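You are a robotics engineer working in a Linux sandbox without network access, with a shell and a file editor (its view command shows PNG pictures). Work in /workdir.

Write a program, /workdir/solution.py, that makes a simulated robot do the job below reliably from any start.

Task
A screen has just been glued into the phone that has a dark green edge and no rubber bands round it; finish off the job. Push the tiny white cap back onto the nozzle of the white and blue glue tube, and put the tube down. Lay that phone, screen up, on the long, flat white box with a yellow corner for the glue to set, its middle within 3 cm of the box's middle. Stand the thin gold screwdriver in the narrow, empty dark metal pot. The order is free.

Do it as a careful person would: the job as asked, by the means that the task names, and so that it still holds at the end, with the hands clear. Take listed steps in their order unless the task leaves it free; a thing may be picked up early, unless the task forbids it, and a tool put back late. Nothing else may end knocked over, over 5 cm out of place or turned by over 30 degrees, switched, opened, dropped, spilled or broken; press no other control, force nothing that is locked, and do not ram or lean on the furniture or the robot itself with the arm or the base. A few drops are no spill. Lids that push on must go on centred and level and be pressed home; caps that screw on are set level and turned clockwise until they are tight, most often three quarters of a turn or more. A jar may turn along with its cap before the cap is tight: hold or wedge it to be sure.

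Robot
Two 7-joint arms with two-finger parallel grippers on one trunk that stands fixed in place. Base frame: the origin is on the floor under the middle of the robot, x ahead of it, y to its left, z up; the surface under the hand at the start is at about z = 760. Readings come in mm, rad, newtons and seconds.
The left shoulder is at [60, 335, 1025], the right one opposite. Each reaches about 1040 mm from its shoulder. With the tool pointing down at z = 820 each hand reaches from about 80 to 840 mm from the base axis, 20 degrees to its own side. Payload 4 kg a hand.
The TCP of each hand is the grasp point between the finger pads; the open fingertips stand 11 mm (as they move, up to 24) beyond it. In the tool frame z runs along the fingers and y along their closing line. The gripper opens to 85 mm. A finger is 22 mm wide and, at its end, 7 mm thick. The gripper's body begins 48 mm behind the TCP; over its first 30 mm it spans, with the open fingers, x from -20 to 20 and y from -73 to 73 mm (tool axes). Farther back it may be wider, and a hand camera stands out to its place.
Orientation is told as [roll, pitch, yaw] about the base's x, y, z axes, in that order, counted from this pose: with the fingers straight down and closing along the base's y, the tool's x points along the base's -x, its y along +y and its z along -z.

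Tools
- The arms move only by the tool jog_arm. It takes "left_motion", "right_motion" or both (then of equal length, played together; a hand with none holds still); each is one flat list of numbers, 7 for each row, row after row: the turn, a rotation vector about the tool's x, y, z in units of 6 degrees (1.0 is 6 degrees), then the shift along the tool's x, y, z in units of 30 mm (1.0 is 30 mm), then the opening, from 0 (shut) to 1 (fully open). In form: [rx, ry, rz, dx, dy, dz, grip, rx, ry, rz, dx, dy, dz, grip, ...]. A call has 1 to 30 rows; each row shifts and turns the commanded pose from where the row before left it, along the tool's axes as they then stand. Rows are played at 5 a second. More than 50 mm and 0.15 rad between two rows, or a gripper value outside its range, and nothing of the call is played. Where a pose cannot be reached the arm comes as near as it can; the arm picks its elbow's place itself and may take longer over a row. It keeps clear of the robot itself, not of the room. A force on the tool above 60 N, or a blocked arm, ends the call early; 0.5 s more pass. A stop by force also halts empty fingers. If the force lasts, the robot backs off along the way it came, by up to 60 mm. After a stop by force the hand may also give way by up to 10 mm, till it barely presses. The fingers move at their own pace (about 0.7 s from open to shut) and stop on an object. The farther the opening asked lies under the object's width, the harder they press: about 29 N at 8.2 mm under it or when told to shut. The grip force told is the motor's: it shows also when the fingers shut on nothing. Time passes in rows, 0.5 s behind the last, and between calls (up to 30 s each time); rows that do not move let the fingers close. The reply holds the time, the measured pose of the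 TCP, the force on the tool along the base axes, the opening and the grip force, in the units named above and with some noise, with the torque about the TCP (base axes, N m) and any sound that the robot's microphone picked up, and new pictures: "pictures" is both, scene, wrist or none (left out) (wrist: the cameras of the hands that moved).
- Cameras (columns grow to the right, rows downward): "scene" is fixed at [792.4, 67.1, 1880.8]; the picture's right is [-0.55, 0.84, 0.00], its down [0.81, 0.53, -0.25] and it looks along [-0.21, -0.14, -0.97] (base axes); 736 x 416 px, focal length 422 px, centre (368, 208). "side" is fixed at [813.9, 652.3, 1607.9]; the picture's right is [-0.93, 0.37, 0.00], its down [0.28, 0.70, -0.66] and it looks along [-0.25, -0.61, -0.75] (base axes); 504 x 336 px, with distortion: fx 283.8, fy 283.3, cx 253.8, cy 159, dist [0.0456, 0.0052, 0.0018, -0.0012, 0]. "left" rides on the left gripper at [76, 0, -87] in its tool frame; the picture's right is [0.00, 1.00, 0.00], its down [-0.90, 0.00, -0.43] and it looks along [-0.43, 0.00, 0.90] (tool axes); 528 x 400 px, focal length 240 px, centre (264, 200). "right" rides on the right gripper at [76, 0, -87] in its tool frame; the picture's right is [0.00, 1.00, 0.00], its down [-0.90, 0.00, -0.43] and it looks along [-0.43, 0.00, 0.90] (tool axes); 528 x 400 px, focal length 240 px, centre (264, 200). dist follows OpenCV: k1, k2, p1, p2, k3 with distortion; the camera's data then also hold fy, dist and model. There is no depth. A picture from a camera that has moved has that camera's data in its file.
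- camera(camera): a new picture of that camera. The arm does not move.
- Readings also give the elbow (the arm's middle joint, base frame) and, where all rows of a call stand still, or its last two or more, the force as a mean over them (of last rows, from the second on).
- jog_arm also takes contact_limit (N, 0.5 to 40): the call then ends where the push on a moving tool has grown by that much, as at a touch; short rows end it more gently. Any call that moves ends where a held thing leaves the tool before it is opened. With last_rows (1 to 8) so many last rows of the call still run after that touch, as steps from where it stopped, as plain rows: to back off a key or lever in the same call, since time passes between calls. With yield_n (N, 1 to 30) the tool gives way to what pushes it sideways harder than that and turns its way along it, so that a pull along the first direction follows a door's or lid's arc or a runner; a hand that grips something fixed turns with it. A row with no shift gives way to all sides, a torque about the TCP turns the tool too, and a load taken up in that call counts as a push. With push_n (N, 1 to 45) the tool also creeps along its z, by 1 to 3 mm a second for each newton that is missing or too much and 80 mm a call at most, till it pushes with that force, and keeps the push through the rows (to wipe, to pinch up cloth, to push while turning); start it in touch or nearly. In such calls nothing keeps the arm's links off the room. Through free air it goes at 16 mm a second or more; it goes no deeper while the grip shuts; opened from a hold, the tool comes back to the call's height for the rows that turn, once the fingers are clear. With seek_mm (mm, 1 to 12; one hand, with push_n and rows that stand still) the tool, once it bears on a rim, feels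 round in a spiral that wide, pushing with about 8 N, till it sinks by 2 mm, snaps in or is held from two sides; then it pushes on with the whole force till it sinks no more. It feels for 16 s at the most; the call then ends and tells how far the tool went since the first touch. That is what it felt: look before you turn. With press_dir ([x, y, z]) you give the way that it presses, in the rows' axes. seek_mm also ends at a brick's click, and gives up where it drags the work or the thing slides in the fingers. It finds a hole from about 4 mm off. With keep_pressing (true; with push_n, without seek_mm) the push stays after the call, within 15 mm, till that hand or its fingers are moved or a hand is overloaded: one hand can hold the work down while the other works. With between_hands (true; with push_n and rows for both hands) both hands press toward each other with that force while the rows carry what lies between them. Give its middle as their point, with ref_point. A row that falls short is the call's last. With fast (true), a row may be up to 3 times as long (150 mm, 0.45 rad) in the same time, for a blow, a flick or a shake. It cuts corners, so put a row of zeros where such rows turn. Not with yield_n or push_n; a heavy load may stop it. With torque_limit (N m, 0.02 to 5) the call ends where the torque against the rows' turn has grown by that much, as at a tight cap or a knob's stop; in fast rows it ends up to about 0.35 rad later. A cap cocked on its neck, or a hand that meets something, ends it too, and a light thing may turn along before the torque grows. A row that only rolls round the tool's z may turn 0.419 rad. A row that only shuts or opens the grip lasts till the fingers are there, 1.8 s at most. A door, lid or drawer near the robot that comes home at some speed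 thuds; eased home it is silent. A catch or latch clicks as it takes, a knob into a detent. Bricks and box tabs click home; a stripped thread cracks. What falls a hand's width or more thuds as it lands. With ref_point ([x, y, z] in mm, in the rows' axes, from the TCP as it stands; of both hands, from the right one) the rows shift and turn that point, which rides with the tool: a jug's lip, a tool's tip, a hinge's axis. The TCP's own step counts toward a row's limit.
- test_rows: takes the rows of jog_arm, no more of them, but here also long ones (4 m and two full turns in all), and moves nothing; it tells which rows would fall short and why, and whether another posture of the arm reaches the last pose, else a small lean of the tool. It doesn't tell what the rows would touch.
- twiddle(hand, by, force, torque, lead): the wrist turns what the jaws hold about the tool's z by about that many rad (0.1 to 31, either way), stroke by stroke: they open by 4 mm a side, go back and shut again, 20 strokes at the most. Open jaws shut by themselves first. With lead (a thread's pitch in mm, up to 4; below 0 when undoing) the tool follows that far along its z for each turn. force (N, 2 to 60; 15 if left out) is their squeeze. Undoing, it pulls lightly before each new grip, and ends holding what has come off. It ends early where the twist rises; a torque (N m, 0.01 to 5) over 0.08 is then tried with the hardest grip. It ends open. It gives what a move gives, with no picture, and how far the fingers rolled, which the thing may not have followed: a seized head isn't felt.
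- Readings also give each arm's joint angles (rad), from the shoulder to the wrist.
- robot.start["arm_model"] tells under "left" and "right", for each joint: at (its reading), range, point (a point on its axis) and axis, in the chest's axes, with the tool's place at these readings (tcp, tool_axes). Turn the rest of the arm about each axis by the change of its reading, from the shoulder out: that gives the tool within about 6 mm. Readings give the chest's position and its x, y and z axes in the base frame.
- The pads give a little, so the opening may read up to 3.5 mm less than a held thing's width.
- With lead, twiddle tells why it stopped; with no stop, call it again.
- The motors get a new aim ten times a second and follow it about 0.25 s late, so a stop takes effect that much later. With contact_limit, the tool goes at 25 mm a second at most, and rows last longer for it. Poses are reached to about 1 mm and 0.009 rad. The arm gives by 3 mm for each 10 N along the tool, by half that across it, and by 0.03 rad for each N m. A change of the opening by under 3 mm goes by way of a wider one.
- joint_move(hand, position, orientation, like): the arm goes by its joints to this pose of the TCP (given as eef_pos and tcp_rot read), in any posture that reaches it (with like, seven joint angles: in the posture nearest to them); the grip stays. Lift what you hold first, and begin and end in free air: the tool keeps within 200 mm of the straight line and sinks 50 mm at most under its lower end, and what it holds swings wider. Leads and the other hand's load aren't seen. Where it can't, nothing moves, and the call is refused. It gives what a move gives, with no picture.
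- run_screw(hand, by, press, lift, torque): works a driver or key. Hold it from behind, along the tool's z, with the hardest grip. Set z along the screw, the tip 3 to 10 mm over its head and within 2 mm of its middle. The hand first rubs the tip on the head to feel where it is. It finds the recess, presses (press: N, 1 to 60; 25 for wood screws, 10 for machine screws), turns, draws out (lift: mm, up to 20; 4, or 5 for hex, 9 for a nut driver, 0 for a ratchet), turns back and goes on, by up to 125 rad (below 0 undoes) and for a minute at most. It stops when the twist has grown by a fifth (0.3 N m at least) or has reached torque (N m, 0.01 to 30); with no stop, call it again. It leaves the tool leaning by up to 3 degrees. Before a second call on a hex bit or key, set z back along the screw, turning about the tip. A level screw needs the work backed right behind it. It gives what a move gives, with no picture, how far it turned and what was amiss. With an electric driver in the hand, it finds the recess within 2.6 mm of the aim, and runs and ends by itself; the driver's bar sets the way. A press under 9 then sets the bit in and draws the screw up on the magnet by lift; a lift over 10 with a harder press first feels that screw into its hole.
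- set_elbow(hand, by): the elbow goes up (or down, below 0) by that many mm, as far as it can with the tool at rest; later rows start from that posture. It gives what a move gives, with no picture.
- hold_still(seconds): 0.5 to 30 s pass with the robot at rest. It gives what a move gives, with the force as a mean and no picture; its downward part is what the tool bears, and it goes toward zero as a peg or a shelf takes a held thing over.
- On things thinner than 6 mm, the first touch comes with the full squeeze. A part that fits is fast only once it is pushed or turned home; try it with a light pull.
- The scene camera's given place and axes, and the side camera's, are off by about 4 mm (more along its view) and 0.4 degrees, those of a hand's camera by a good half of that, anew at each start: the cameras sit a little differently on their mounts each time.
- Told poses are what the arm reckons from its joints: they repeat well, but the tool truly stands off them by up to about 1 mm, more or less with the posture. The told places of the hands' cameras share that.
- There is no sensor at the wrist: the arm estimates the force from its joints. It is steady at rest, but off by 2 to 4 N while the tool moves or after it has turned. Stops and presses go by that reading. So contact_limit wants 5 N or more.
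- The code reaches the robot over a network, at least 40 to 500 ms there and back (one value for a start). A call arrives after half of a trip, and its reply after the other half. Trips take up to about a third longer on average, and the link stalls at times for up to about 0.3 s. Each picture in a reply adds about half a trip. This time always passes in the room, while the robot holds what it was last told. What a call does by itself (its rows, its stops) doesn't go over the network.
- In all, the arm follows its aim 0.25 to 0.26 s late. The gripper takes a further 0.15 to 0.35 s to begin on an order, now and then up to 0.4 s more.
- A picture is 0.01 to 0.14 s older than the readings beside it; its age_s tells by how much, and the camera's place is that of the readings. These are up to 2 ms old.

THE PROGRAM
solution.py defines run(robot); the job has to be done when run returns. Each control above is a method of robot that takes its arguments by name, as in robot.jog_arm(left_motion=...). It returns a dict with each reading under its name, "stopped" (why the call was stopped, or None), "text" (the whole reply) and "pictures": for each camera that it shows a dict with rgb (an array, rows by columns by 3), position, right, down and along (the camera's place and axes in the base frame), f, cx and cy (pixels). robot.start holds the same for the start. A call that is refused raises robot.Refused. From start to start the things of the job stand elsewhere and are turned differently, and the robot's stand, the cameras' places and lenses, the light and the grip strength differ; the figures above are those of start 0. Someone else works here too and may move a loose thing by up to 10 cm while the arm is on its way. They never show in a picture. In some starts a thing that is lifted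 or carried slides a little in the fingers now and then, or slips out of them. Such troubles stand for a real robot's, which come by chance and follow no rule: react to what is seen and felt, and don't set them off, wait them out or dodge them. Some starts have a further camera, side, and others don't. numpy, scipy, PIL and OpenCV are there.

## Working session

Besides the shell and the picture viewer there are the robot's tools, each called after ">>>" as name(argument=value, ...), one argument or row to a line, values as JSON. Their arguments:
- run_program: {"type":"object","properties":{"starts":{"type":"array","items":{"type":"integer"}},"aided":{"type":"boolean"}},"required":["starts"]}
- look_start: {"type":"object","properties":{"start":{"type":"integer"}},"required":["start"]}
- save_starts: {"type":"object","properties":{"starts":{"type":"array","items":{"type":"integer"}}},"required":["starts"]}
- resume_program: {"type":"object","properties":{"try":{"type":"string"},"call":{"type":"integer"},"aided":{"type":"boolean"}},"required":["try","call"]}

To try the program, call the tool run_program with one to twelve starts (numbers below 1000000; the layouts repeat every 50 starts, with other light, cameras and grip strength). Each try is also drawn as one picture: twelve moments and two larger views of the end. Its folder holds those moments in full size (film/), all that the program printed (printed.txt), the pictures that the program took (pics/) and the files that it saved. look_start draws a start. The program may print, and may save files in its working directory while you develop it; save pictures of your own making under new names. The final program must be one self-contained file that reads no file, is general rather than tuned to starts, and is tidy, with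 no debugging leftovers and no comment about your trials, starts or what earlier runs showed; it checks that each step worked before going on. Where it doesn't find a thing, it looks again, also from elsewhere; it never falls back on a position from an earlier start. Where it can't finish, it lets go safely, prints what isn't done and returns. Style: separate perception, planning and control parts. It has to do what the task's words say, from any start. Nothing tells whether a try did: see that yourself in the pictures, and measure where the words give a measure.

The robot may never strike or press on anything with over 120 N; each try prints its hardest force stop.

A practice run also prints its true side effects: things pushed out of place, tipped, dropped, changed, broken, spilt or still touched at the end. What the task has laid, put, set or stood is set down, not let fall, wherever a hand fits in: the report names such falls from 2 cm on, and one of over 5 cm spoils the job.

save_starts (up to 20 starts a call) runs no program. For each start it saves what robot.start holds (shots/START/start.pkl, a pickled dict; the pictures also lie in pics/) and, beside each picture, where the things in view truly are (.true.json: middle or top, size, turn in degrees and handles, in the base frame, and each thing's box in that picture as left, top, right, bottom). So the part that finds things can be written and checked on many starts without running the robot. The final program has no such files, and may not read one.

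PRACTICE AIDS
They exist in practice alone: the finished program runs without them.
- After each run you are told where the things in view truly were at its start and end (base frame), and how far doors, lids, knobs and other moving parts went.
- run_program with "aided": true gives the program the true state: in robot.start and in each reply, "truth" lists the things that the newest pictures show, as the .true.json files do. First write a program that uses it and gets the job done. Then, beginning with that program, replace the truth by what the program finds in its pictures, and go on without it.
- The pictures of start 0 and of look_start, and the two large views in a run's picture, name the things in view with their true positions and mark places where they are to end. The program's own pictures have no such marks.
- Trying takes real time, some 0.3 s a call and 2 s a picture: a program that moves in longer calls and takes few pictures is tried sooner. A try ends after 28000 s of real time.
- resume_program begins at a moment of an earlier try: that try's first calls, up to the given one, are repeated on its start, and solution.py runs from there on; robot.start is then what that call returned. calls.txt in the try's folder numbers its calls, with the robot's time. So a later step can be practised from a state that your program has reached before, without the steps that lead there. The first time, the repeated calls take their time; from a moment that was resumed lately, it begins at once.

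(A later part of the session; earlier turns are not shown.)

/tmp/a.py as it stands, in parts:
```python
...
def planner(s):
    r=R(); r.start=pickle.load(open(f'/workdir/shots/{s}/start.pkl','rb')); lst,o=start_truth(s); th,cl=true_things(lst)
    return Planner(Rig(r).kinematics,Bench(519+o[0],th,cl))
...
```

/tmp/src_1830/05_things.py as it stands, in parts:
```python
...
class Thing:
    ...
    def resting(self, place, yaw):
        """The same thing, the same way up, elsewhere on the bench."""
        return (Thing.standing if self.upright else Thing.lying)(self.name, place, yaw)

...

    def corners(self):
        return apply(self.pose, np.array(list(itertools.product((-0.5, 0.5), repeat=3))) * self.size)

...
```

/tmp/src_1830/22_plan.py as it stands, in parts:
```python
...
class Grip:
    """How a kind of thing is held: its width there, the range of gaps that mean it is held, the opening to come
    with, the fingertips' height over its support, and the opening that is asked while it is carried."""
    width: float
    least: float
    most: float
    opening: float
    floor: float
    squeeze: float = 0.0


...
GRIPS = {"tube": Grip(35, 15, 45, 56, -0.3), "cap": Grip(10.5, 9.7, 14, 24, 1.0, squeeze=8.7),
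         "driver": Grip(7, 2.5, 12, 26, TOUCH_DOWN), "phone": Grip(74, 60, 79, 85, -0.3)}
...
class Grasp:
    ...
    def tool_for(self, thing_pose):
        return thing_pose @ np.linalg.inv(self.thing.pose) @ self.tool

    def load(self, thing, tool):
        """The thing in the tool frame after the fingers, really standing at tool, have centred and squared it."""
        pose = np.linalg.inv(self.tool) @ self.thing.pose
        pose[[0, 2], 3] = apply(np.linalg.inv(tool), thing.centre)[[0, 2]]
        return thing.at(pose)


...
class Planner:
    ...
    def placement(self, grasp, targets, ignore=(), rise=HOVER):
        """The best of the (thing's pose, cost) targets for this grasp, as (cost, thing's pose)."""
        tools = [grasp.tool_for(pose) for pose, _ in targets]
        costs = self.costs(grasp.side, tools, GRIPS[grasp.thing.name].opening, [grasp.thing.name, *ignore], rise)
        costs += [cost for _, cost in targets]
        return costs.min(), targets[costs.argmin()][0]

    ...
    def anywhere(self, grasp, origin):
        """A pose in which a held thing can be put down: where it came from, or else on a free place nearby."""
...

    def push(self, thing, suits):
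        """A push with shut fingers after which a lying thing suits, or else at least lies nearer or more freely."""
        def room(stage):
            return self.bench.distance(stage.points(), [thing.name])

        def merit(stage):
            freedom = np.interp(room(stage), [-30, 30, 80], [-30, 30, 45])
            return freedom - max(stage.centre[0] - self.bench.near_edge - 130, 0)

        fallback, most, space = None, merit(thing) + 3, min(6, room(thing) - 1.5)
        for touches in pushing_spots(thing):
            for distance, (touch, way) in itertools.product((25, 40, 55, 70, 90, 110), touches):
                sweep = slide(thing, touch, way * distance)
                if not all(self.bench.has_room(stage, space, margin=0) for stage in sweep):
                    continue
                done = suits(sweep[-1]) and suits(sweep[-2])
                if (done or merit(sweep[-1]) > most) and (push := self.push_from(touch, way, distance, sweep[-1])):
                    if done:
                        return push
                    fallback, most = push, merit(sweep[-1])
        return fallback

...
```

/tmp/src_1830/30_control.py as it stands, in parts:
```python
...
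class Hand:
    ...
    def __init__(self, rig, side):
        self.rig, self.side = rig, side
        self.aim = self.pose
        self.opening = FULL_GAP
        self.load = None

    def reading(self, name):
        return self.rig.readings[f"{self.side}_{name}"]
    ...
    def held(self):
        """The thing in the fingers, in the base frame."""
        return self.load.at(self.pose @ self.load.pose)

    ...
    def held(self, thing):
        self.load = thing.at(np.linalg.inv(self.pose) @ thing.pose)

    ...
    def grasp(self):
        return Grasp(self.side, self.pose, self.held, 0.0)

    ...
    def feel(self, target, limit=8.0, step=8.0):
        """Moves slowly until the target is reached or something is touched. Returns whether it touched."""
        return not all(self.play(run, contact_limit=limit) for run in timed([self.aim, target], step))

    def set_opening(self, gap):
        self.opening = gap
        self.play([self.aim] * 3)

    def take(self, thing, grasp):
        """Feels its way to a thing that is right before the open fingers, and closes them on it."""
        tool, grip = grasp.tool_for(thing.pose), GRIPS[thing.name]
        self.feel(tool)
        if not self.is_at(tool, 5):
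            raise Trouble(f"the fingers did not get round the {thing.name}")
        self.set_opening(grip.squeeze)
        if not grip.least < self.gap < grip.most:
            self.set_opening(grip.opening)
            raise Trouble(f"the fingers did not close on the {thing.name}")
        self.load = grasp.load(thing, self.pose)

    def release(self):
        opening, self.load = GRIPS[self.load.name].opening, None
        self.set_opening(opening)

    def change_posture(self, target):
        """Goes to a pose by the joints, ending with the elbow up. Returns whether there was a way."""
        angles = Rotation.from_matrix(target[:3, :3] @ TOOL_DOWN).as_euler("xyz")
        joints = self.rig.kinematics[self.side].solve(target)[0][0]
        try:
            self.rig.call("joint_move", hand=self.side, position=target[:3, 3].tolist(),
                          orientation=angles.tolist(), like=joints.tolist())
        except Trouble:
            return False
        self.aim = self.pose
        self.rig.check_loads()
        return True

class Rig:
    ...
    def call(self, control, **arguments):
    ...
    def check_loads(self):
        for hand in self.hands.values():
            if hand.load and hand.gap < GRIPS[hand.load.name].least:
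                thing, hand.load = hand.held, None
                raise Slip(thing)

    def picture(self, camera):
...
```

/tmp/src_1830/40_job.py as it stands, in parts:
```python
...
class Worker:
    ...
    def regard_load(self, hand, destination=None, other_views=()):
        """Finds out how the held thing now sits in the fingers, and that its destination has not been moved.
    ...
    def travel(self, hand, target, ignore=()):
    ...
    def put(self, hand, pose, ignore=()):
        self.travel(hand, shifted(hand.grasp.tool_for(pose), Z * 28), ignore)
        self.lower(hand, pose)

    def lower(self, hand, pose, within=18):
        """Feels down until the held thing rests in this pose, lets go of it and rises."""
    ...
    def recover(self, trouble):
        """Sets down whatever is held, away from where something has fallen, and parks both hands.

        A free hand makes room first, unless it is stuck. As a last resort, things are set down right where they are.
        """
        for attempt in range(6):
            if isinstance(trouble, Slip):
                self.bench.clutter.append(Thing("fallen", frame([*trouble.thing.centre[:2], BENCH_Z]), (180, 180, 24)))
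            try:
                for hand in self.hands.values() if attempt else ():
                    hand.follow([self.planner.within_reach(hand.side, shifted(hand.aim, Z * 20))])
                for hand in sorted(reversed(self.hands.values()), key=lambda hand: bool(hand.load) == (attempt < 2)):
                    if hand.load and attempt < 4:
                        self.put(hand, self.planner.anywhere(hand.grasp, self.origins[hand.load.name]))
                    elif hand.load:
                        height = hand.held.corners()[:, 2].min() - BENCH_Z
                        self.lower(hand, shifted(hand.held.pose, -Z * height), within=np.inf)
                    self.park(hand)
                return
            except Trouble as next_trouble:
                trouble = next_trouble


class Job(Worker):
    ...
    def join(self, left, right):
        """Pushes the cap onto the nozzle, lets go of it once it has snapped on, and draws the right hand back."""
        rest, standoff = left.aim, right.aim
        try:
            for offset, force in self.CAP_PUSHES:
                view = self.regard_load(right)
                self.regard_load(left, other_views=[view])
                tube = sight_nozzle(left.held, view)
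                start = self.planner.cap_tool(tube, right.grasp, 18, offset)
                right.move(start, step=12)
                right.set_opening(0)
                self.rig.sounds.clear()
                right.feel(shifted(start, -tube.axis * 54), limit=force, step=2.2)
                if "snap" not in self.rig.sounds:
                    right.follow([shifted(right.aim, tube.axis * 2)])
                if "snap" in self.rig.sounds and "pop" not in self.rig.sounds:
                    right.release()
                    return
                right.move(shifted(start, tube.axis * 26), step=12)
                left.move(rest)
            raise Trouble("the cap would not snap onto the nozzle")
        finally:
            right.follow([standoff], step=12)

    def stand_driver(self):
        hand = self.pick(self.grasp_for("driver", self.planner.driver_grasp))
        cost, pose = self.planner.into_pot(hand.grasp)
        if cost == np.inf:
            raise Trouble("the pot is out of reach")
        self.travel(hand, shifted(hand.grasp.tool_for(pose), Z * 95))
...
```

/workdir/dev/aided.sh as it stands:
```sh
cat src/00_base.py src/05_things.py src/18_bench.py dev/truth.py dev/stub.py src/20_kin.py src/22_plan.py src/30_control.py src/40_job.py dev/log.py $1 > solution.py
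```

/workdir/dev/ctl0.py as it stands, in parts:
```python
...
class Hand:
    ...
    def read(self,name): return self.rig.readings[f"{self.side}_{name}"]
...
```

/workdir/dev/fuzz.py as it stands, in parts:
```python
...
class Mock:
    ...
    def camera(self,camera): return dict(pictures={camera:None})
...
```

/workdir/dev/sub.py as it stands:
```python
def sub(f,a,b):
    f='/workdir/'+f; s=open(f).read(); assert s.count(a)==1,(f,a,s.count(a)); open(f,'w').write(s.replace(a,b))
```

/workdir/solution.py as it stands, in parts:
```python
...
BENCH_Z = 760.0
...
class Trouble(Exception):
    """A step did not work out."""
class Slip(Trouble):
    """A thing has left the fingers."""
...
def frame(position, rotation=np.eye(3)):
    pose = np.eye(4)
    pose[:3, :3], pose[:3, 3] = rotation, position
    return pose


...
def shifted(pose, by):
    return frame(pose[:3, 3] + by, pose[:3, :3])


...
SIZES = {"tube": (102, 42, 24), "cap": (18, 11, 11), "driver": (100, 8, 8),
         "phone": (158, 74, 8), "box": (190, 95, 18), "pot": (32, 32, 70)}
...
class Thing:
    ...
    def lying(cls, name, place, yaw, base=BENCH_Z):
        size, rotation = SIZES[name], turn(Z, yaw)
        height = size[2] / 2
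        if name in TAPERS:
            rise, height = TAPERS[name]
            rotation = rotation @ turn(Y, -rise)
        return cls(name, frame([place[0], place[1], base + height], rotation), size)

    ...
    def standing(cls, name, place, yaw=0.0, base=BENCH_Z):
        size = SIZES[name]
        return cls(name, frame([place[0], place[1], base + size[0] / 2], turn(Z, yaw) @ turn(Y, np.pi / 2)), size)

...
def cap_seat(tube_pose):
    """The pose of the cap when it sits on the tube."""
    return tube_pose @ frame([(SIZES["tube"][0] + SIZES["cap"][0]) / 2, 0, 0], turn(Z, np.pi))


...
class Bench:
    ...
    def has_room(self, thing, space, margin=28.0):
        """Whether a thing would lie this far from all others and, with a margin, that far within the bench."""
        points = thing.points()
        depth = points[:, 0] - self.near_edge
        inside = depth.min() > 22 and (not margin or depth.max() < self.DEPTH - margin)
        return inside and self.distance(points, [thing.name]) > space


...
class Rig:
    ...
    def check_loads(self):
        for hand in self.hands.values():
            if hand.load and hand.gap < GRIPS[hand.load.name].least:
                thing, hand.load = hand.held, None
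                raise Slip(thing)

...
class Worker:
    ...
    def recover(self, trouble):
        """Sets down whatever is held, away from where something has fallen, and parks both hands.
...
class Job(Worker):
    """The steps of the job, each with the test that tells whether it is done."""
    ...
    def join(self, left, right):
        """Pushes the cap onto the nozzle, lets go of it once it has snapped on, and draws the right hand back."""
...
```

```bash
cd /workdir; cat src/18_bench.py; cat dev/fuzz.py; cat dev/build.sh; cat runs/044_start49/printed.txt; for r in runs/0[34]*; do grep -H "tube" $r/printed.txt | grep -i "trying\|Not done" | sort | uniq -c; done | head -40
```

```text
@dataclass
class Bench:
    """What is known of the bench: the x of its near edge, the job's things and other things."""
    near_edge: float = 0.0
    things: dict = field(default_factory=dict)
    clutter: list = field(default_factory=list)
    capped: bool = False
    potted: bool = False
    tube_face_down: bool = False
    DEPTH = 272.0

    def __getitem__(self, name):
        if name not in self.things:
            raise Trouble(f"the {name} was not found")
        return self.things[name]

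    @property
    def missing(self):
        stowed = {"cap": self.capped, "driver": self.potted}
        return [name for name in SIZES if name not in self.things and not stowed.get(name)]

    def distance(self, points, ignore=()):
        others = [thing for name, thing in self.things.items() if name not in ignore] + self.clutter
        if self.potted and "pot" in self.things:
            others.append(Thing("handle", shifted(self["pot"].pose, Z * 53), (48, 48, 36)))
        return min([np.inf] + [thing.distance(points).min() for thing in others])

    def is_on_wood(self, thing):
        """Whether a thing's middle lies well short of the glass behind the bench's wooden top."""
        return thing.centre[0] < self.near_edge + self.DEPTH - 20

    def has_room(self, thing, space, margin=28.0):
        """Whether a thing would lie this far from all others and, with a margin, that far within the bench."""
        points = thing.points()
        depth = points[:, 0] - self.near_edge
        inside = depth.min() > 22 and (not margin or depth.max() < self.DEPTH - margin)
        return inside and self.distance(points, [thing.name]) > space


"""fuzz.py from to [trouble]: random layouts, real Job logic, stub eyes, kinematic mock"""
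import sys,glob,pickle,time,io,contextlib,traceback,os
import numpy as np
exec(compile(''.join(open(f).read() for f in sorted(glob.glob('/workdir/src/*.py'))),'src','exec'))
def NOTE(*a): pass
START=pickle.load(open('/workdir/shots/0/start.pkl','rb'))
def layout(rng):
    e=rng.choice([519,569,619]); dy=rng.choice([-50,0,50])
    th={'tube':Thing.lying('tube',(e+131,dy-111),np.pi),'cap':Thing.standing('cap',(e+111,dy-200))}
    cl=[Thing('clutter',frame([e+101,dy-330,766]),(40,46,12)),Thing('clutter',frame([e+131,dy-550,766]),(16,150,12))]
    R={'phone':((45,270),(-80,250)),'box':((70,265),(130,475)),'driver':((11,255),(-220,185)),'pot':((20,270),(-490,-70))}
    for n,(xs,ys) in R.items():
        while True:
            t=Thing.lying(n,(e+rng.uniform(*xs),dy+rng.uniform(*ys)),-np.pi/2 if n=='phone' else rng.uniform(-np.pi,np.pi))
            if t.corners()[:,0].min()>e-(30 if n=='box' else 13) and min(o.distance(t.points()).min() for o in [*th.values(),*cl])>(16 if n=='driver' else 19): break
        th[n]=t
    return e,th,cl
class Mock:
    class Refused(Exception): pass
    def __init__(self,seed,trouble):
        self.rng=np.random.default_rng(seed); self.edge,self.th,self.cl=layout(self.rng); self.first=dict(self.th); self.start=START
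        rig=Rig(self); self.kin=rig.kinematics; self.pose={s:h.pose for s,h in rig.hands.items()}; self.gap={s:85. for s in SIDES}
        self.held={s:None for s in SIDES}; self.capped=self.potted=False; self.n=0; self.notes=[]; self.trouble=trouble; self.q={}
        self.down=False; self.mover='m' in trouble; self.slips=[n for n in ('tube','cap','phone') if n[0] in trouble]
    def note(self,s):
        if s not in self.notes: self.notes.append(s)
    def sync(self):
        for s in SIDES:
            if self.held[s]: self.th[self.held[s].name]=self.held[s].at(self.pose[s]@self.held[s].pose)
        if self.capped and not (self.held['right'] and self.held['right'].name=='cap'): self.th['cap']=self.th['cap'].at(cap_seat(self.th['tube'].pose))
    def reply(self,stopped=None,heard='',moved=SIDES):
        self.n+=1; self.sync(); r=dict(stopped=stopped,heard=heard)
        for s in SIDES:
            if s in moved or s not in self.q:
                q,m=self.kin[s].solve(self.pose[s]); self.q[s]=q[0]
                if m[0]<-0.1: self.note(f'unreachable {s} {self.pose[s][:3,3].round()}')
            r.update({s+'_eef_pos':self.pose[s][:3,3].tolist(),s+'_tcp_rot':Rotation.from_matrix(self.pose[s][:3,:3]@TOOL_DOWN).as_euler('xyz').tolist(),s+'_finger_gap':self.gap[s],s+'_joint angles':self.q[s],s+'_elbow':[0,0,1400]})
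        return r
    def camera(self,camera): return dict(pictures={camera:None})
    def hold_still(self,seconds): return self.reply(moved=())
    def joint_move(self,hand,position,orientation,like):
        self.pose[hand]=frame(position,Rotation.from_euler('xyz',orientation).as_matrix()@TOOL_DOWN); return self.reply(moved=[hand])
    def drop(self,w,sp,turnby):
        for _ in range(200):
            t=Thing.lying(w.name,w.centre+self.rng.normal(0,sp,3),w.yaw+self.rng.normal(0,turnby))
            if all(o.distance(t.points()).min()>1 for n,o in self.th.items() if n not in(w.name,'box')+('cap',)*self.capped and o.centre[2]<800): break
            sp+=1
        if w.name=='tube' and 'f' in self.trouble: self.down=not self.down; self.trouble=self.trouble.replace('f','')
        self.th[w.name]=settled(t,self.th['box'],0) if w.name=='phone' else t; self.note(f'slip {w.name} d{t.centre[0]-self.edge:.0f} y{t.centre[1]:.0f} yaw{np.degrees(t.yaw):.0f}')
    def jog_arm(self,pictures,left_motion=None,right_motion=None,contact_limit=None):
        s='left' if left_motion else 'right'; rows=np.array(left_motion or right_motion).reshape(-1,7); assert len(rows)<=30
        for r in rows:
            assert np.linalg.norm(r[3:6])*30<=50 and np.linalg.norm(r[:3])*np.radians(6)<=0.15,r
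            old=self.pose[s]; self.pose[s]=old@frame(r[3:6]*30,Rotation.from_rotvec(r[:3]*np.radians(6)).as_matrix()); h=self.held[s]; way=(self.pose[s]-old)[:3,3]
            tip=apply(self.pose[s],[-11,0,24])
            if self.mover and not h and self.potted and self.th['phone'].distance(tip[None])[0]<110 and way[2]<-0.5:
                self.mover=False; p=self.th['phone']
                for _ in range(100):
                    t=Thing.lying('phone',p.centre+heading(self.rng.uniform(0,7))*self.rng.uniform(50,100),p.yaw)
                    if t.corners()[:,0].min()>self.edge and all(o.distance(t.points()).min()>5 for n,o in self.th.items() if n!='phone'):
                        self.th['phone']=t; self.note(f'moved d{t.centre[0]-self.edge:.0f} x{t.centre[0]:.0f} y{t.centre[1]:.0f}'); break
            if h:
                w=h.at(self.pose[s]@h.pose)
                if h.name in self.slips and w.centre[2]>795 and self.rng.random()<np.linalg.norm(way)/120 and not (h.name=='cap' and self.capped):
                    self.slips.remove(h.name); self.held[s]=None; self.gap[s]=GRIPS[h.name].squeeze; self.drop(w,*{'cap':(35,3),'tube':(20,.5),'phone':(8,.15)}[h.name]); return self.reply('left')
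                if h.name=='cap' and self.held['left'] and not self.capped and np.linalg.norm(w.centre-cap_seat(self.th['tube'].pose)[:3,3])<2.5:
                    self.capped=True; return self.reply('force','snap')
            pts=apply(self.pose[s],np.vstack([*hand_points(round(self.gap[s]))]+([h.points()] if h else [])))
            for n,t in [*self.th.items(),*enumerate(self.cl)]:
                if (h and n==h.name) or (n=='cap' and self.capped) or np.linalg.norm(t.centre-self.pose[s][:3,3])>300: continue
                if not h and self.gap[s]==0 and n in GRIPS and tip[2]<768 and abs(way[2])<0.2 and np.linalg.norm(way)>0.1 and t.distance(np.linspace(tip-way,tip,9)).min()<1:
                    for p in np.linspace(tip-way,tip,9)[1:]:
                        for _ in range(3):
                            if self.th[n].distance(p[None])[0]<0.5: self.th[n]=slide(self.th[n],p,way/8)[-1]
                elif t.distance(pts).min()<-2.5:
                    if contact_limit and way[2]<-0.3 and not h: self.note(f'touch {n}'); self.pose[s]=old; return self.reply('force')
                    if not((h and (h.name,n) in(('driver','pot'),('cap','tube'))) or (self.gap[s]==0 and n in GRIPS) or (n in GRIPS and abs(self.gap[s]-GRIPS[n].opening)<1 and t.distance(self.pose[s][None,:3,3])[0]<30)): self.note(f'hit {n} holding {h and h.name}')
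            g=r[6]*85
            if h and g>GRIPS[h.name].width:
                self.sync(); self.held[s]=None; t=self.th[h.name]
                if any(o and o.name==h.name for o in self.held.values()): pass
                elif h.name=='driver' and t.upright: self.potted=np.linalg.norm((t.centre-self.th['pot'].centre)[:2])<10
                elif h.name!='cap' or not self.capped:
                    if h.name=='tube' and t.pose[2,2]<0: self.down=not self.down; t=t.at(turned_over(t.pose))
                    f=t.resting(t.centre,t.yaw); self.th[h.name]=settled(f,self.th['box'],0) if h.name=='phone' else f
            if not h and g<10 and self.gap[s]>10:
                for n,t in self.th.items():
                    if n in GRIPS and t.distance(apply(self.pose[s],[[x,0,finger_reach(GRIPS[n].width)-3] for x in(-9,0,9)])).min()<3: self.held[s]=t.at(np.linalg.inv(self.pose[s])@t.pose)
            self.gap[s]=GRIPS[self.held[s].name].width if self.held[s] else g
        return self.reply(moved=[s])
class Blind:
    def without(self,*a): return self
def trial(seed,trouble):
    global find_held,sight_nozzle,driver_is_in
    m=Mock(seed,trouble); job=Job(m); b=job.bench; b.near_edge=m.edge; acts=[]
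    def survey(shots):
        m.sync(); b.things={n:t for n,t in m.th.items() if not {'cap':m.capped,'driver':m.potted}.get(n) and (n=='phone' or 6<t.centre[0]-m.edge<272-(n in GRIPS)*6)}; b.clutter=list(m.cl); b.capped=m.capped; b.tube_face_down=m.down
    job.eyes.survey=survey; job.eyes.view=lambda *a: Blind(); job.eyes.is_still_there=lambda *a: True
    job.eyes.find_again=lambda t,v: m.th[t.name] if np.linalg.norm(m.th[t.name].centre-t.centre)<12 else None
    find_held=lambda t,*a: t; sight_nozzle=lambda t,v: t; driver_is_in=lambda *a: m.potted
    for nm in('pick','draw_near'):
        def w(nm=nm,f=getattr(job,nm)):
            def g(a): acts.append(a.thing.name[0] if nm=='pick' else 'push-'+a.outcome.name[0]); return f(a)
            return g
        setattr(job,nm,w())
    out=io.StringIO(); t0=time.time()
    with contextlib.redirect_stdout(out):
        try: job.run()
        except Exception: print('CRASH',traceback.format_exc())
    L=out.getvalue().strip().split('\n'); ok=L[-1]=='The job is done.' and not b.missing
    msgs=[f'{l[14:]}x{L.count(l)}' for l in dict.fromkeys(L[:-1])]
    print(seed,'ok' if ok else 'FAIL '+L[-1]+str(b.missing),f'{time.time()-t0:.0f}s',' '.join(acts),msgs or '',m.notes or '','' if ok else (m.edge,{n:(*t.centre[:2].round().astype(int).tolist(),round(np.degrees(t.yaw))) for n,t in m.th.items()}),flush=True)
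    return m,job
if __name__=='__main__':
    for seed in eval(sys.argv[1]): trial(seed,sys.argv[2] if len(sys.argv)>2 else '')
cat src/*.py dev/truth.py dev/log.py $1 > solution.py
Trying again: the screwdriver did not go down into the pot.
Trying again: the fingers did not close on the driver.
The job is done.
      1 runs/031_start118/printed.txt:Trying again: the tube is not in the fingers.
      1 runs/033_start154/printed.txt:Trying again: the tube is not in the fingers.
      1 runs/044_start91/printed.txt:Not done: the cap is not on the tube.
      1 runs/044_start91/printed.txt:Trying again: the tube is not in the fingers.
     11 runs/044_start91/printed.txt:Trying again: the tube was not found.
```

```bash
cd /workdir; sed -n 57,147p src/22_plan.py; cat dev/sub.py dev/final.sh dev/log.py | head -70; cat runs/044_start49/calls.txt | sed -n 50,125p | tr '\n' ';'; ls runs/044_start49/pics/*.png | sed 's/.*\///' | tr '\n' ' '
```

```text
@dataclass
class Grasp:
    side: str
    tool: np.ndarray
    thing: Thing
    cost: float

    def tool_for(self, thing_pose):
        return thing_pose @ np.linalg.inv(self.thing.pose) @ self.tool

    def load(self, thing, tool):
        """The thing in the tool frame after the fingers, really standing at tool, have centred and squared it."""
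        pose = np.linalg.inv(self.tool) @ self.thing.pose
        pose[[0, 2], 3] = apply(np.linalg.inv(tool), thing.centre)[[0, 2]]
        return thing.at(pose)


@dataclass
class Push:
    side: str
    start: np.ndarray
    way: np.ndarray
    outcome: Thing


class Planner:
    """Chooses grasps, places and paths that the arms reach and that keep clear of what is on the bench."""

    REACH = 715.0
    HAND_LENGTH = 309.5
    SIDE_LIMIT = 650.0

    def __init__(self, kinematics, bench):
        self.kinematics, self.bench = kinematics, bench

    def among(self, obstacles):
        """The planner for the same bench with these further things around."""
        return Planner(self.kinematics, replace(self.bench, clutter=self.bench.clutter + obstacles))

    def without(self, name):
        """The planner for the same bench once this thing has been taken away."""
        things = {key: thing for key, thing in self.bench.things.items() if key != name}
        return Planner(self.kinematics, replace(self.bench, things=things))

    def clearance(self, tool, gap, ignore=(), load=None, side_limit=SIDE_LIMIT):
        """The least distance from the hand, and from points that it carries, to the things around."""
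        pads, body = (apply(tool, cloud) for cloud in hand_points(gap))
        points = np.vstack([pads, body] + ([] if load is None else [apply(tool, load)]))
        if np.abs(points[:, 1]).max() > side_limit:
            return -np.inf
        return min(self.bench.distance(points, ignore), 2 * (body[:, 2].min() - BENCH_Z - TOUCH_DOWN))

    def costs(self, side, tools, gap, ignore=(), rise=HOVER, least=5.0):
        """What each tool pose costs, coming down on it from this much higher; infinite where it can't be taken."""
        tools = np.array(tools)
        raised = tools.copy()
        raised[:, 2, 3] += rise
        joints, margin = self.kinematics[side].solve(np.concatenate([tools, raised]))
        margin = np.minimum(margin, 2.75 - np.abs(joints[:, 6])).reshape(2, -1).min(0)
        crossing = -OUTWARD[side] * np.stack([tools[:, 1, 3], tools[:, 1, 3] - self.HAND_LENGTH * tools[:, 1, 2]])
        costs = np.full(len(tools), np.inf)
        for k in np.flatnonzero((margin > 0) & (crossing[0] < 290) & (crossing[1] < 270)):
            room = min(self.clearance(shifted(tools[k], Z * up), gap, ignore) for up in (0, 30))
            if room > least:
                costs[k] = 2 * max(0, 0.3 - margin[k]) + max(0, 20 - room) / 12 + max(0, crossing[:, k].max()) / 500
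        return costs

    def within_reach(self, side, tool):
        """The pose, drawn level towards the shoulder as far as is needed to reach it."""
        arm = tool[:3, 3] - tool[:3, 2] * self.HAND_LENGTH - self.kinematics[side].shoulder
        excess = np.linalg.norm(arm[:2]) - np.sqrt(max(self.REACH ** 2 - arm[2] ** 2, 0))
        return shifted(tool, -unit(arm * [1, 1, 0]) * max(excess, 0))

    def overhead(self, side, tool):
        """The pose, raised well over everything on the bench."""
        return self.within_reach(side, shifted(tool, Z * max(0, BENCH_Z + 230 - tool[2, 3])))

    def viewpoint(self, thing):
        """The side and the tool pose for a close look at a small thing from above, or None."""
        choices = list(itertools.product(np.radians([0, 40, -40, 80, -80]), np.radians([25.5, 40]), (175, 225)))
        tools = []
        for yaw, lean, distance in choices:
            rotation = leaning(yaw, lean)
            tools.append(frame(thing.centre - rotation @ (CAMERA_MOUNT + CAMERA_AXIS * distance), rotation))
        for side in reversed(SIDES):
            costs = self.costs(side, tools, FULL_GAP, rise=20, least=20) + np.abs(choices) @ [0.3, 1, 0.02]
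            if costs.min() < np.inf:
                return side, tools[costs.argmin()]
        return None

    @staticmethod
def sub(f,a,b):
    f='/workdir/'+f; s=open(f).read(); assert s.count(a)==1,(f,a,s.count(a)); open(f,'w').write(s.replace(a,b))
cat src/*.py | grep -v '^\s*NOTE(' > solution.py


# ---- dev only: logging and picture saving
import os,sys,time,traceback
LOGF=None; TRUTH={}; STATE=dict(n=0,job=None,tag='')
def log(*a):
    print(*a,file=LOGF,flush=True)
def true_of(name):
    return next((t for t in TRUTH.values() if NAMES.get(t['name'])==name),None)
def off(thing):
    t=true_of(thing.name)
    if not t: return f"{thing.centre.round()}"
    tt=true_things([t])[0][thing.name]
    return f"{thing.centre.round()} err {(thing.centre-t['centre']).round(1)} yaw {np.degrees(thing.yaw):.0f}/{np.degrees(tt.yaw):.0f} tilt {np.degrees(np.arccos(min(1,thing.pose[2,2]))):.0f}/{t.get('tilt')}"
def NOTE(key,thing,*nums):
    if sys._getframe(1).f_code.co_name!='search' and LOGF: log('     .',sys._getframe(1).f_code.co_name,key,off(thing),*[round(float(n),2) for n in nums[:3]])
def true_axis(t,belief):
    y,ti=np.radians([t['yaw'],t['tilt']])
    return max([heading(y+s*np.pi/2)*np.sin(ti)+Z*u*np.cos(ti) for s in (1,-1) for u in (1,-1)],key=lambda a:a@belief+0*a[2])
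def miss(job):
    L,R=job.hands['left'],job.hands['right']; t,c=true_of('tube'),true_of('cap')
    if not(L.load and R.load and t and c): return ''
    def ax(t,b,sg):
        y,ti=np.radians([t['yaw'],t['tilt']])
        return max([heading(y+s*np.pi/2)*np.sin(ti)+sg*Z*np.cos(ti) for s in (1,-1)],key=lambda a:a@b)
    ta=ax(t,L.held.axis,1); ca=ax(c,R.held.axis,-1)
    d=np.array(c['centre'])+9*ca-np.array(t['centre'])-51*ta
    if np.linalg.norm(d)>70: return ''
    y=unit(R.pose[:3,1]-ta*(ta@R.pose[:3,1]))
    return f" MISS {np.array([d@np.cross(ta,y),d@y,d@ta]).round(1)} ang {np.degrees(np.arccos(min(1,-ta@ca))):.0f}"
_run=run
def run(robot):
    global LOGF
    LOGF=open('log.txt','w')
    for t in robot.start.get('truth',[]) or []: TRUTH[t['name']]=t
    job=Job(robot); STATE['job']=job; rig=job.rig; call=rig.call
    def logged(control,**a):
        r=call(control,**a)
        for t in r.get('truth',[]) or []: TRUTH[t['name']]=t
        if control!='camera':
            h=[s for s in SIDES if s+'_motion' in a or a.get('hand')==s]
            extra=[l[:150] for l in r['text'].split('\n') if not l.startswith(('left_','right_','chest','time_s','left joints','right joints'))]
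            if not h: log(f"  {r['time_s']:.0f} {control}",*extra)
            for s in h:
                H=job.hands[s]; inh=''
                for G in job.hands.values():
                    t=G.load and true_of(G.load.name)
                    if t and t in (r.get('truth') or []): inh+=f" [{G.load.name} {(apply(np.linalg.inv(G.pose),t['centre'])-G.load.centre).round(0)} y{t['yaw']} t{t['tilt']}]"
                log(f"  {r['time_s']:.0f} {s[0]} {control[:4]} {H.pose[:3,3].round(1)} gap {H.gap} g{H.reading('grip_force')} F {H.reading('wrist_force')} q {H.joints.round(1)}",inh+miss(job),*extra)
        return r
    rig.call=logged
    pic=rig.picture
    def picture(c):
        p0=pic(c); p=dict(p0); p['truth']=dict(TRUTH); p['hands']={s:(h.pose,h.gap,h.load and (h.load.name,h.load.pose)) for s,h in job.hands.items()}
        p['rgb']=cv2.imencode('.png',p['rgb'])[1]; p['camera']=c; p['near_edge']=job.bench.near_edge
        p['bench']={n:t.pose for n,t in job.bench.things.items()}
        fr=sys._getframe(1)
        if fr.f_code.co_name=='look': fr=fr.f_back
        nm=fr.f_code.co_name; tag={'locate':'check'}.get(nm,nm)+(fr.f_locals['name'] if nm=='locate' else fr.f_locals['hand'].load.name if nm=='regard_load' else '')
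        pickle.dump(p,open(f"{STATE['n']:03d}_{tag}_{c}.pkl",'wb')); log('   pic',STATE['n'],tag,c); STATE['n']+=1
        return p0
    rig.picture=picture
    for nm in ('pick','put','draw_near','recover','cap_tube','stand_driver','lay_phone','return_tube','turn_tube_over','survey','join','inspect'):
        def wrapf(nm=nm,f=getattr(job,nm)):
            def g(*a,**k):
                d=''
                if nm=='pick': d=f"{a[0].thing.name} {a[0].side} lean {np.degrees(np.arccos(min(1,-a[0].tool[2,2]))):.0f}"
50 117.3 s jog_arm;51 118.3 s hold_still;52 120.3 s jog_arm;53 121.4 s hold_still;54 123.3 s jog_arm;55 128.4 s jog_arm;56 129.9 s jog_arm;57 133.3 s jog_arm;58 136.7 s jog_arm;59 136.7 s camera;60 138.4 s jog_arm;61 138.4 s camera;62 140.8 s jog_arm;63 142.7 s jog_arm;64 144.7 s jog_arm;65 147.1 s jog_arm;66 149.5 s jog_arm;67 151.8 s jog_arm;68 151.9 s camera;69 153.3 s jog_arm;70 153.4 s camera;71 154.4 s jog_arm;72 157.3 s jog_arm;73 160.0 s jog_arm;74 162.5 s jog_arm;75 165.1 s jog_arm;76 167.4 s jog_arm;77 168.4 s hold_still;78 170.4 s jog_arm;79 171.5 s hold_still;80 173.4 s jog_arm;81 176.8 s jog_arm;82 180.2 s jog_arm;83 182.1 s jog_arm;84 184.9 s jog_arm;85 184.9 s camera;86 187.1 s jog_arm;87 187.2 s camera;88 189.6 s jog_arm;89 189.7 s camera;90 191.5 s jog_arm;91 194.2 s joint_move;92 197.0 s jog_arm;93 197.0 s camera;94 199.3 s jog_arm;95 199.3 s camera;96 201.5 s jog_arm;97 201.6 s camera;98 203.4 s jog_arm;99 218.8 s jog_arm;100 218.9 s camera;101 220.6 s jog_arm;102 220.7 s camera;103 223.0 s jog_arm;104 224.9 s jog_arm;105 226.0 s hold_still;106 228.4 s jog_arm;107 229.4 s hold_still;108 235.0 s jog_arm;109 237.2 s jog_arm;110 240.6 s jog_arm;111 240.6 s camera;112 242.8 s jog_arm;113 242.9 s camera;114 245.3 s jog_arm;115 245.3 s camera;116 247.5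 s jog_arm;117 250.9 s jog_arm;118 251.0 s camera;119 253.2 s jog_arm;120 253.2 s camera;121 255.6 s jog_arm;122 255.7 s camera;123 257.9 s jog_arm;124 260.4 s joint_move;125 276.3 s jog_arm;000_left.png 000_right.png 000_scene.png 000_side.png 005_scene.png 007_left.png 010_left.png 012_left.png 017_right.png 020_right.png 022_right.png 029_left.png 031_left.png 039_right.png 042_right.png 051_right.png 053_left.png 078_right.png 080_right.png 088_right.png 091_right.png 109_left.png 111_left.png 113_left.png 118_right.png 120_right.png 122_right.png 126_right.png 128_right.png 138_left.png 140_left.png 142_left.png 146_right.png 148_right.png 150_right.png 155_right.png 157_right.png 165_right.png 167_right.png 170_right.png 173_right.png 181_left.png 183_left.png 190_left.png 198_left.png 200_left.png 202_left.png 205_right.png 207_right.png 210_right.png 
```

```bash
cd /workdir; rm -rf /tmp/src_044; cp -r src /tmp/src_044; python3 - <<'E'
exec(open('dev/sub.py').read())
sub('src/05_things.py','''    def corners(self):
''','''    @property
    def landed(self):
        """Its pose once it has sunk straight down, turned as it is, until it touches the bench."""
        return shifted(self.pose, Z * (BENCH_Z - self.corners()[:, 2].min()))

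    def corners(self):
''')
sub('src/22_plan.py','''    def push(self, thing, suits):
''','''    def beneath(self, grasp):
        """A pose in which a held thing can be put down without being turned, on the nearest free place if any."""
        thing = grasp.thing
        shifts = [np.array([dx, dy, 0]) for dx, dy in itertools.product(range(-120, 121, 20), repeat=2)]
        targets = [(shifted(thing.landed, shift), np.linalg.norm(shift) / 40) for shift in shifts
                   if self.bench.has_room(thing.resting(thing.centre + shift, thing.yaw), 20)]
        cost, pose = self.placement(grasp, targets) if targets else (np.inf, None)
        return pose if cost < np.inf else thing.landed

    def push(self, thing, suits):
''')
sub('src/22_plan.py','''the range of gaps that mean it is held, the opening''','''the range of gaps that mean a good hold, the opening''')
sub('src/30_control.py','''        self.load = None

    def reading''','''        self.load, self.load_gap, self.firm = None, 0.0, True

    def reading''')
sub('src/30_control.py','''        self.set_opening(grip.squeeze)
        if not grip.least < self.gap < grip.most:
            self.set_opening(grip.opening)
            raise Trouble(f"the fingers did not close on the {thing.name}")
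        self.load = grasp.load(thing, self.pose)
''','''        try:
            self.set_opening(grip.squeeze)
            if not grip.least < self.gap < grip.most:
                raise Trouble(f"the fingers did not close on the {thing.name}")
        except Trouble:
            self.set_opening(grip.opening)
            raise
        self.load, self.load_gap, self.firm = grasp.load(thing, self.pose), self.gap, True

    def check_load(self):
        """Fingers that have closed much further have lost their load or, if they stop short, hold it by its edge."""
        thing, grip = self.held, GRIPS[self.load.name]
        empty_gap, given_way = min(grip.least, grip.squeeze + 2.5), self.gap < self.load_gap - 9
        if given_way and self.gap > empty_gap:
            self.rig.call("hold_still", seconds=0.5)
        if self.gap < empty_gap:
            self.load = None
            raise Slip(thing)
        if given_way:
            self.load_gap, self.firm = self.gap, False
            raise Trouble(f"the {thing.name} has turned in the fingers")
''')
sub('src/30_control.py','''            if hand.load and hand.gap < GRIPS[hand.load.name].least:
                thing, hand.load = hand.held, None
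                raise Slip(thing)
''','''            if hand.load:
                hand.check_load()
''')
sub('src/40_job.py','''        A free hand makes room first, unless it is stuck. As a last resort, things are set down right where they are.
''','''        A free hand makes room first, unless it is stuck. What is held badly is not carried far, and as a last resort
        things are set down right where they are.
''')
sub('src/40_job.py','''                    if hand.load and attempt < 4:
                        self.put(hand, self.planner.anywhere(hand.grasp, self.origins[hand.load.name]))
                    elif hand.load:
                        height = hand.held.corners()[:, 2].min() - BENCH_Z
                        self.lower(hand, shifted(hand.held.pose, -Z * height), within=np.inf)
''','''                    if hand.load and hand.firm and attempt < 4:
                        self.put(hand, self.planner.anywhere(hand.grasp, self.origins[hand.load.name]))
                    elif hand.load:
                        if attempt < 4:
                            self.travel(hand, shifted(hand.grasp.tool_for(self.planner.beneath(hand.grasp)), Z * 45))
                        self.lower(hand, hand.held.landed, within=np.inf)
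''')
sub('src/40_job.py','''        """Pushes the cap onto the nozzle, lets go of it once it has snapped on, and draws the right hand back."""
        rest, standoff = left.aim, right.aim
        try:
            for offset, force in self.CAP_PUSHES:
                view = self.regard_load(right)
''','''        """Pushes the cap onto the nozzle, lets go of it once it has snapped on, and draws the right hand back.

        A tube that has left the left hand and hangs on its cap is lowered onto the bench first.
        """
        def snapped():
            return "snap" in self.rig.sounds and "pop" not in self.rig.sounds

        rest, standoff = left.aim, right.aim
        try:
            for offset, force in self.CAP_PUSHES:
                self.rig.sounds.clear()
                view = self.regard_load(right)
''')
sub('src/40_job.py','''                self.rig.sounds.clear()
                right.feel(shifted(start, -tube.axis * 54), limit=force, step=2.2)
''','''                right.feel(shifted(start, -tube.axis * 54), limit=force, step=2.2)
''')
sub('src/40_job.py','''                if "snap" in self.rig.sounds and "pop" not in self.rig.sounds:
                    right.release()
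                    return
''','''                if snapped():
                    right.release()
                    return
''')
sub('src/40_job.py','''            raise Trouble("the cap would not snap onto the nozzle")
        finally:
''','''            raise Trouble("the cap would not snap onto the nozzle")
        except Trouble:
            if right.load and snapped():
                if not left.load:
                    right.feel(right.grasp.tool_for(right.held.landed))
                right.release()
            raise
        finally:
''')
E
sh dev/final.sh; python3 -m pyflakes solution.py 2>/dev/null; awk 'length>120' solution.py; (timeout 250 python3 dev/fuzz.py "range(0,3)" t & timeout 250 python3 dev/fuzz.py "range(3,6)" cp; wait)
```

```text
0 ok 6s t t t c d d p ['the tube is not in the fingers.x1'] ['slip tube d147 y-100 yaw-138'] 
1 ok 6s t c t d d push-p p ['the tube is not in the fingers.x1'] ['slip tube d149 y-114 yaw-146'] 
3 ok 32s t c t c push-d d d p ['the cap is not in the fingers.x1'] ['slip cap d146 y-281 yaw152'] 
2 ok 22s t t t c t d d p ['the tube is not in the fingers.x1'] ['slip tube d172 y-149 yaw-122'] 
4 ok 9s t c d d push-p p p ['the phone is not in the fingers.x1'] ['slip phone d145 y325 yaw-117'] 
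5 ok 8s t c t c t d d push-p p p ['the cap is not in the fingers.x1', 'the phone is not in the fingers.x1'] ['slip cap d58 y-106 yaw-37', 'slip phone d227 y242 yaw-21'] 
```

>>> run_program(
  starts=[91,154,118,48],
)

```text
start 91: the program ran to its end; ended at 232 s after 109 calls; force stops 0; side effects: none; picture: runs/047_start91/film.png
truly, at the start (base frame, mm): glue tube middle [650.0, -61.0, 768.0], turned -90.0 degrees; green phone middle [764.0, 68.0, 764.0], turned -90.0 degrees; screen box middle [686.0, 344.0, 769.0], turned 102.0 degrees; pentalobe screwdriver middle [586.0, 26.0, 764.0], turned -34.0 degrees; steel pot middle [727.0, -394.0, 795.0], turned 43.0 degrees; watch display middle [620.0, -280.0, 764.0], turned -90.0 degrees; glue cap middle [630.0, -150.0, 769.0], turned -90.0 degrees
truly, at the end (base frame, mm): glue tube middle [652.0, -58.0, 768.0], turned -91.0 degrees; green phone middle [689.0, 343.0, 782.0], turned -78.0 degrees; screen box middle [686.0, 344.0, 769.0], turned 102.0 degrees; pentalobe screwdriver middle [730.0, -398.0, 813.0], turned -66.0 degrees; steel pot middle [727.0, -394.0, 795.0], turned 43.0 degrees; board brush middle [650.0, -499.0, 766.0], turned 0.0 degrees; watch display middle [620.0, -280.0, 764.0], turned -90.0 degrees; connector board middle [703.0, -609.0, 766.0], turned -6.0 degrees; camera parts box middle [700.0, -625.0, 772.0], turned -10.0 degrees; camera module middle [697.0, -641.0, 767.0], turned -14.0 degrees
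truly, parts that move: solder sucker plunger slides from 0 (shut) to 24 (open) mm: -0 at the start, -0 to -0 on the way, -0 at the end
The job is done.

start 154: the program ran to its end; ended at 327 s after 146 calls; force stops 0; side effects: none; picture: runs/047_start154/film.png
truly, at the start (base frame, mm): glue tube middle [700.0, -111.0, 768.0], turned -90.0 degrees; green phone middle [757.0, 85.0, 764.0], turned -90.0 degrees; screen box middle [737.0, 371.0, 769.0], turned 10.0 degrees; pentalobe screwdriver middle [579.0, 56.0, 764.0], turned 85.0 degrees; steel pot middle [611.0, -145.0, 795.0], turned -152.0 degrees; glue cap middle [680.0, -200.0, 769.0], turned -90.0 degrees; watch display middle [670.0, -330.0, 764.0], turned -90.0 degrees
truly, at the end (base frame, mm): glue tube middle [699.0, -109.0, 768.0], turned -91.0 degrees; green phone middle [739.0, 372.0, 782.0], turned 10.0 degrees; screen box middle [737.0, 371.0, 769.0], turned 10.0 degrees; pentalobe screwdriver middle [611.0, -141.0, 814.0], turned 122.0 degrees; steel pot middle [611.0, -145.0, 795.0], turned -152.0 degrees; watch display middle [670.0, -330.0, 764.0], turned -90.0 degrees; board brush middle [700.0, -549.0, 766.0], turned 0.0 degrees; glue cap middle [640.0, -108.0, 774.0], turned -95.0 degrees
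truly, parts that move: booster volt dial turns from 0 (shut) to 270 (open) degrees: 0 at the start, 0 to 0 on the way, 0 at the end; solder sucker plunger slides from 0 (shut) to 24 (open) mm: -0 at the start, -0 to -0 on the way, -0 at the end
Trying again: the tube is not in the fingers.
Trying again: the phone is not where it was.
The job is done.

start 118: the program ran to its end; ended at 327 s after 146 calls; force stops 0; side effects: none; picture: runs/047_start118/film.png
truly, at the start (base frame, mm): glue tube middle [700.0, -111.0, 768.0], turned -90.0 degrees; green phone middle [723.0, 234.0, 764.0], turned -90.0 degrees; screen box middle [692.0, 419.0, 769.0], turned -166.0 degrees; pentalobe screwdriver middle [620.0, 136.0, 764.0], turned 67.0 degrees; steel pot middle [837.0, -86.0, 795.0], turned -85.0 degrees; glue cap middle [680.0, -200.0, 769.0], turned -90.0 degrees; watch display middle [670.0, -330.0, 764.0], turned -90.0 degrees
truly, at the end (base frame, mm): glue tube middle [699.0, -112.0, 768.0], turned -92.0 degrees; green phone middle [691.0, 418.0, 782.0], turned 14.0 degrees; screen box middle [692.0, 419.0, 769.0], turned -167.0 degrees; pentalobe screwdriver middle [835.0, -82.0, 813.0], turned 124.0 degrees; steel pot middle [837.0, -86.0, 795.0], turned -85.0 degrees; watch display middle [670.0, -330.0, 764.0], turned -90.0 degrees; board brush middle [700.0, -549.0, 766.0], turned 0.0 degrees; glue cap middle [639.0, -110.0, 774.0], turned -95.0 degrees
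truly, parts that move: solder sucker plunger slides from 0 (shut) to 24 (open) mm: -0 at the start, -0 to -0 on the way, -0 at the end; booster volt dial turns from 0 (shut) to 270 (open) degrees: 0 at the start, 0 to 0 on the way, 0 at the end; pull-out tray slides from 0 (shut) to 800 (open) mm: 0 at the start, 0 to 0 on the way, 0 at the end
Trying again: the phone is not where it was.
The job is done.

start 48: the program ran to its end; ended at 324 s after 149 calls; force stops 0; side effects: none; picture: runs/047_start48/film.png
truly, at the start (base frame, mm): glue tube middle [699.0, -111.0, 768.0], turned -90.0 degrees; green phone middle [816.0, 75.0, 764.0], turned -90.0 degrees; screen box middle [661.0, 323.0, 769.0], turned -31.0 degrees; pentalobe screwdriver middle [577.0, -92.0, 764.0], turned -95.0 degrees; steel pot middle [691.0, -272.0, 795.0], turned -136.0 degrees; watch display middle [670.0, -330.0, 764.0], turned -90.0 degrees; glue cap middle [680.0, -200.0, 769.0], turned -90.0 degrees
truly, at the end (base frame, mm): glue tube middle [699.0, -109.0, 768.0], turned -93.0 degrees; green phone middle [660.0, 324.0, 782.0], turned -32.0 degrees; screen box middle [661.0, 323.0, 769.0], turned -31.0 degrees; pentalobe screwdriver middle [690.0, -278.0, 813.0], turned -83.0 degrees; steel pot middle [691.0, -272.0, 795.0], turned -136.0 degrees; watch display middle [670.0, -330.0, 764.0], turned -90.0 degrees; board brush middle [700.0, -550.0, 766.0], turned 0.0 degrees; glue cap middle [640.0, -105.0, 774.0], turned 148.0 degrees
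truly, parts that move: solder sucker plunger slides from 0 (shut) to 24 (open) mm: -0 at the start, -0 to -0 on the way, -0 at the end; booster volt dial turns from 0 (shut) to 270 (open) degrees: 0 at the start, 0 to 0 on the way, 0 at the end
Trying again: the phone is not where it was.
The job is done.
```

```bash
cd /workdir; cp solution.py dev/solution_047.py; cat > dev/h91.py <<'E'


def run(robot):
    job = Job(robot); b = job.bench; left, right = job.hands["left"], job.hands["right"]
    b.near_edge = 519.0
    b.things = {"phone": Thing.lying("phone", (764, 68), -np.pi / 2), "box": Thing.lying("box", (686, 344), np.radians(102)),
                "driver": Thing.lying("driver", (586, 26), np.radians(146)), "pot": Thing.lying("pot", (727, -394), 0)}
    b.clutter = [Thing("clutter", frame([620, -280, 766]), (40, 46, 12))]
    job.tube_home = Thing.lying("tube", (650, -61), np.pi)
    job.origins = {"tube": job.tube_home, "cap": Thing.standing("cap", (630, -150))}
    left.opening = right.opening = 0
    left.held = Thing.lying("tube", (658, 26), -np.pi / 2, base=795); left.load_gap = 35
    right.held = Thing("cap", cap_seat(left.held.pose), SIZES["cap"]); right.load_gap = 10.5
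    right.aim = shifted(right.pose, -Y * 50)
    def pushes():
        right.aim = right.pose; job.rig.sounds[:] = ["snap"]; job.rig.check_loads(); yield
    job.CAP_PUSHES = pushes()
    call = job.rig.call
    def logged(control, **a):
        r = call(control, **a)
        if control != "camera": print(control, r["time_s"], left.pose[:3, 3].round(), left.gap, right.pose[:3, 3].round(), right.gap, r.get("heard"), (r["stopped"] or "")[:40])
        if left.load or right.load: robot.camera(camera="left")
        return r
    job.rig.call = logged
    try:
        job.join(left, right)
    except Trouble as trouble:
        print("Trying again:", trouble); job.recover(trouble)
    job.rig.call = call; del job.CAP_PUSHES
    job.run()
E
cat dev/solution_047.py dev/h91.py > solution.py
```

```text
(no output)
```

>>> resume_program(
  try="044_start91",
  call=44,
)

```text
start 91: the program ran to its end; ended at 346 s after 123 calls; force stops 0; side effects: none; picture: runs/048_start91/film.png
truly, at the start (base frame, mm): glue tube middle [650.0, -61.0, 768.0], turned -90.0 degrees; green phone middle [764.0, 68.0, 764.0], turned -90.0 degrees; screen box middle [686.0, 344.0, 769.0], turned 102.0 degrees; pentalobe screwdriver middle [586.0, 26.0, 764.0], turned -34.0 degrees; steel pot middle [727.0, -394.0, 795.0], turned 43.0 degrees; watch display middle [620.0, -280.0, 764.0], turned -90.0 degrees; glue cap middle [630.0, -150.0, 769.0], turned -90.0 degrees
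truly, at the end (base frame, mm): glue tube middle [649.0, -60.0, 768.0], turned -90.0 degrees; green phone middle [700.0, 339.0, 782.0], turned -79.0 degrees; screen box middle [686.0, 344.0, 769.0], turned 102.0 degrees; pentalobe screwdriver middle [731.0, -398.0, 813.0], turned -48.0 degrees; steel pot middle [727.0, -394.0, 795.0], turned 43.0 degrees; board brush middle [650.0, -499.0, 766.0], turned 0.0 degrees; watch display middle [620.0, -280.0, 764.0], turned -90.0 degrees; connector board middle [703.0, -609.0, 766.0], turned -6.0 degrees; camera parts box middle [700.0, -625.0, 772.0], turned -10.0 degrees; camera module middle [697.0, -641.0, 767.0], turned -14.0 degrees
truly, parts that move: solder sucker plunger slides from 0 (shut) to 24 (open) mm: -0 at the start, -0 to -0 on the way, -0 at the end
hold_still 107.6 [658.  31. 818.] 17.6 [658. -46. 806.] 10.8 None 
jog_arm 109.4 [657.  31. 815.] 14.0 [657. -45. 807.] 24.1 None 
jog_arm 112.0 [657.  31. 815.] 14.0 [658. -95. 807.] 24.1 None 
Trying again: the tube has turned in the fingers
jog_arm 115.2 [657.  31. 815.] 13.7 [ 570. -230.  903.] 24.1 None 
jog_arm 118.7 [657.  31. 815.] 13.7 [ 440. -431. 1000.] 24.1 None 
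jog_arm 120.8 [657.  31. 815.] 13.7 [ 440. -431. 1000.] 85.2 None 
joint_move 124.3 [657.  31. 814.] 13.7 [ 440. -430. 1000.] 85.2 None 
jog_arm 126.0 [676.  31. 834.] 13.7 [ 440. -430. 1000.] 85.2 None 
hold_still 127.3 [676.  31. 834.] 13.7 [ 440. -430. 1000.] 85.2 None 
jog_arm 130.0 [680.  31. 813.] 10.8 [ 440. -430. 1000.] 85.2 None stopped in row 8 (left hand): the force 
jog_arm 132.4 [680.  31. 812.] 56.4 [ 440. -430. 1000.] 85.2 None 
jog_arm 134.4 [680.  30. 871.] 56.4 [ 440. -430. 1000.] 85.2 None 
jog_arm 135.4 [680.  30. 872.] 56.4 [ 440. -430. 1000.] 85.2 None 
jog_arm 139.6 [ 441.  430. 1002.] 56.4 [ 440. -430. 1000.] 85.2 None 
jog_arm 141.2 [ 441.  430. 1002.] 85.2 [ 440. -430. 1000.] 85.2 None 
Trying again: the phone is not where it was.
Trying again: the phone is not in the fingers.
The job is done.
```

```bash
cd /workdir; cp dev/solution_047.py solution.py; ls runs | tail -2; ls runs/048_start91/pics/*.png | sed 's/.*\///' | tr '\n' ' '
```

```text
047_start91
048_start91
062_left.png 064_left.png 066_left.png 069_left.png 071_left.png 073_left.png 076_left.png 078_left.png 080_left.png 082_left.png 094_left.png 096_left.png 098_left.png 102_right.png 104_right.png 106_right.png 110_right.png 113_right.png 124_right.png 126_right.png 134_right.png 136_right.png 140_right.png 143_right.png 151_left.png 153_left.png 157_left.png 159_left.png 161_left.png 166_right.png 168_right.png 170_right.png 175_left.png 177_left.png 187_left.png 189_left.png 191_left.png 194_right.png 197_right.png 199_right.png 
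```

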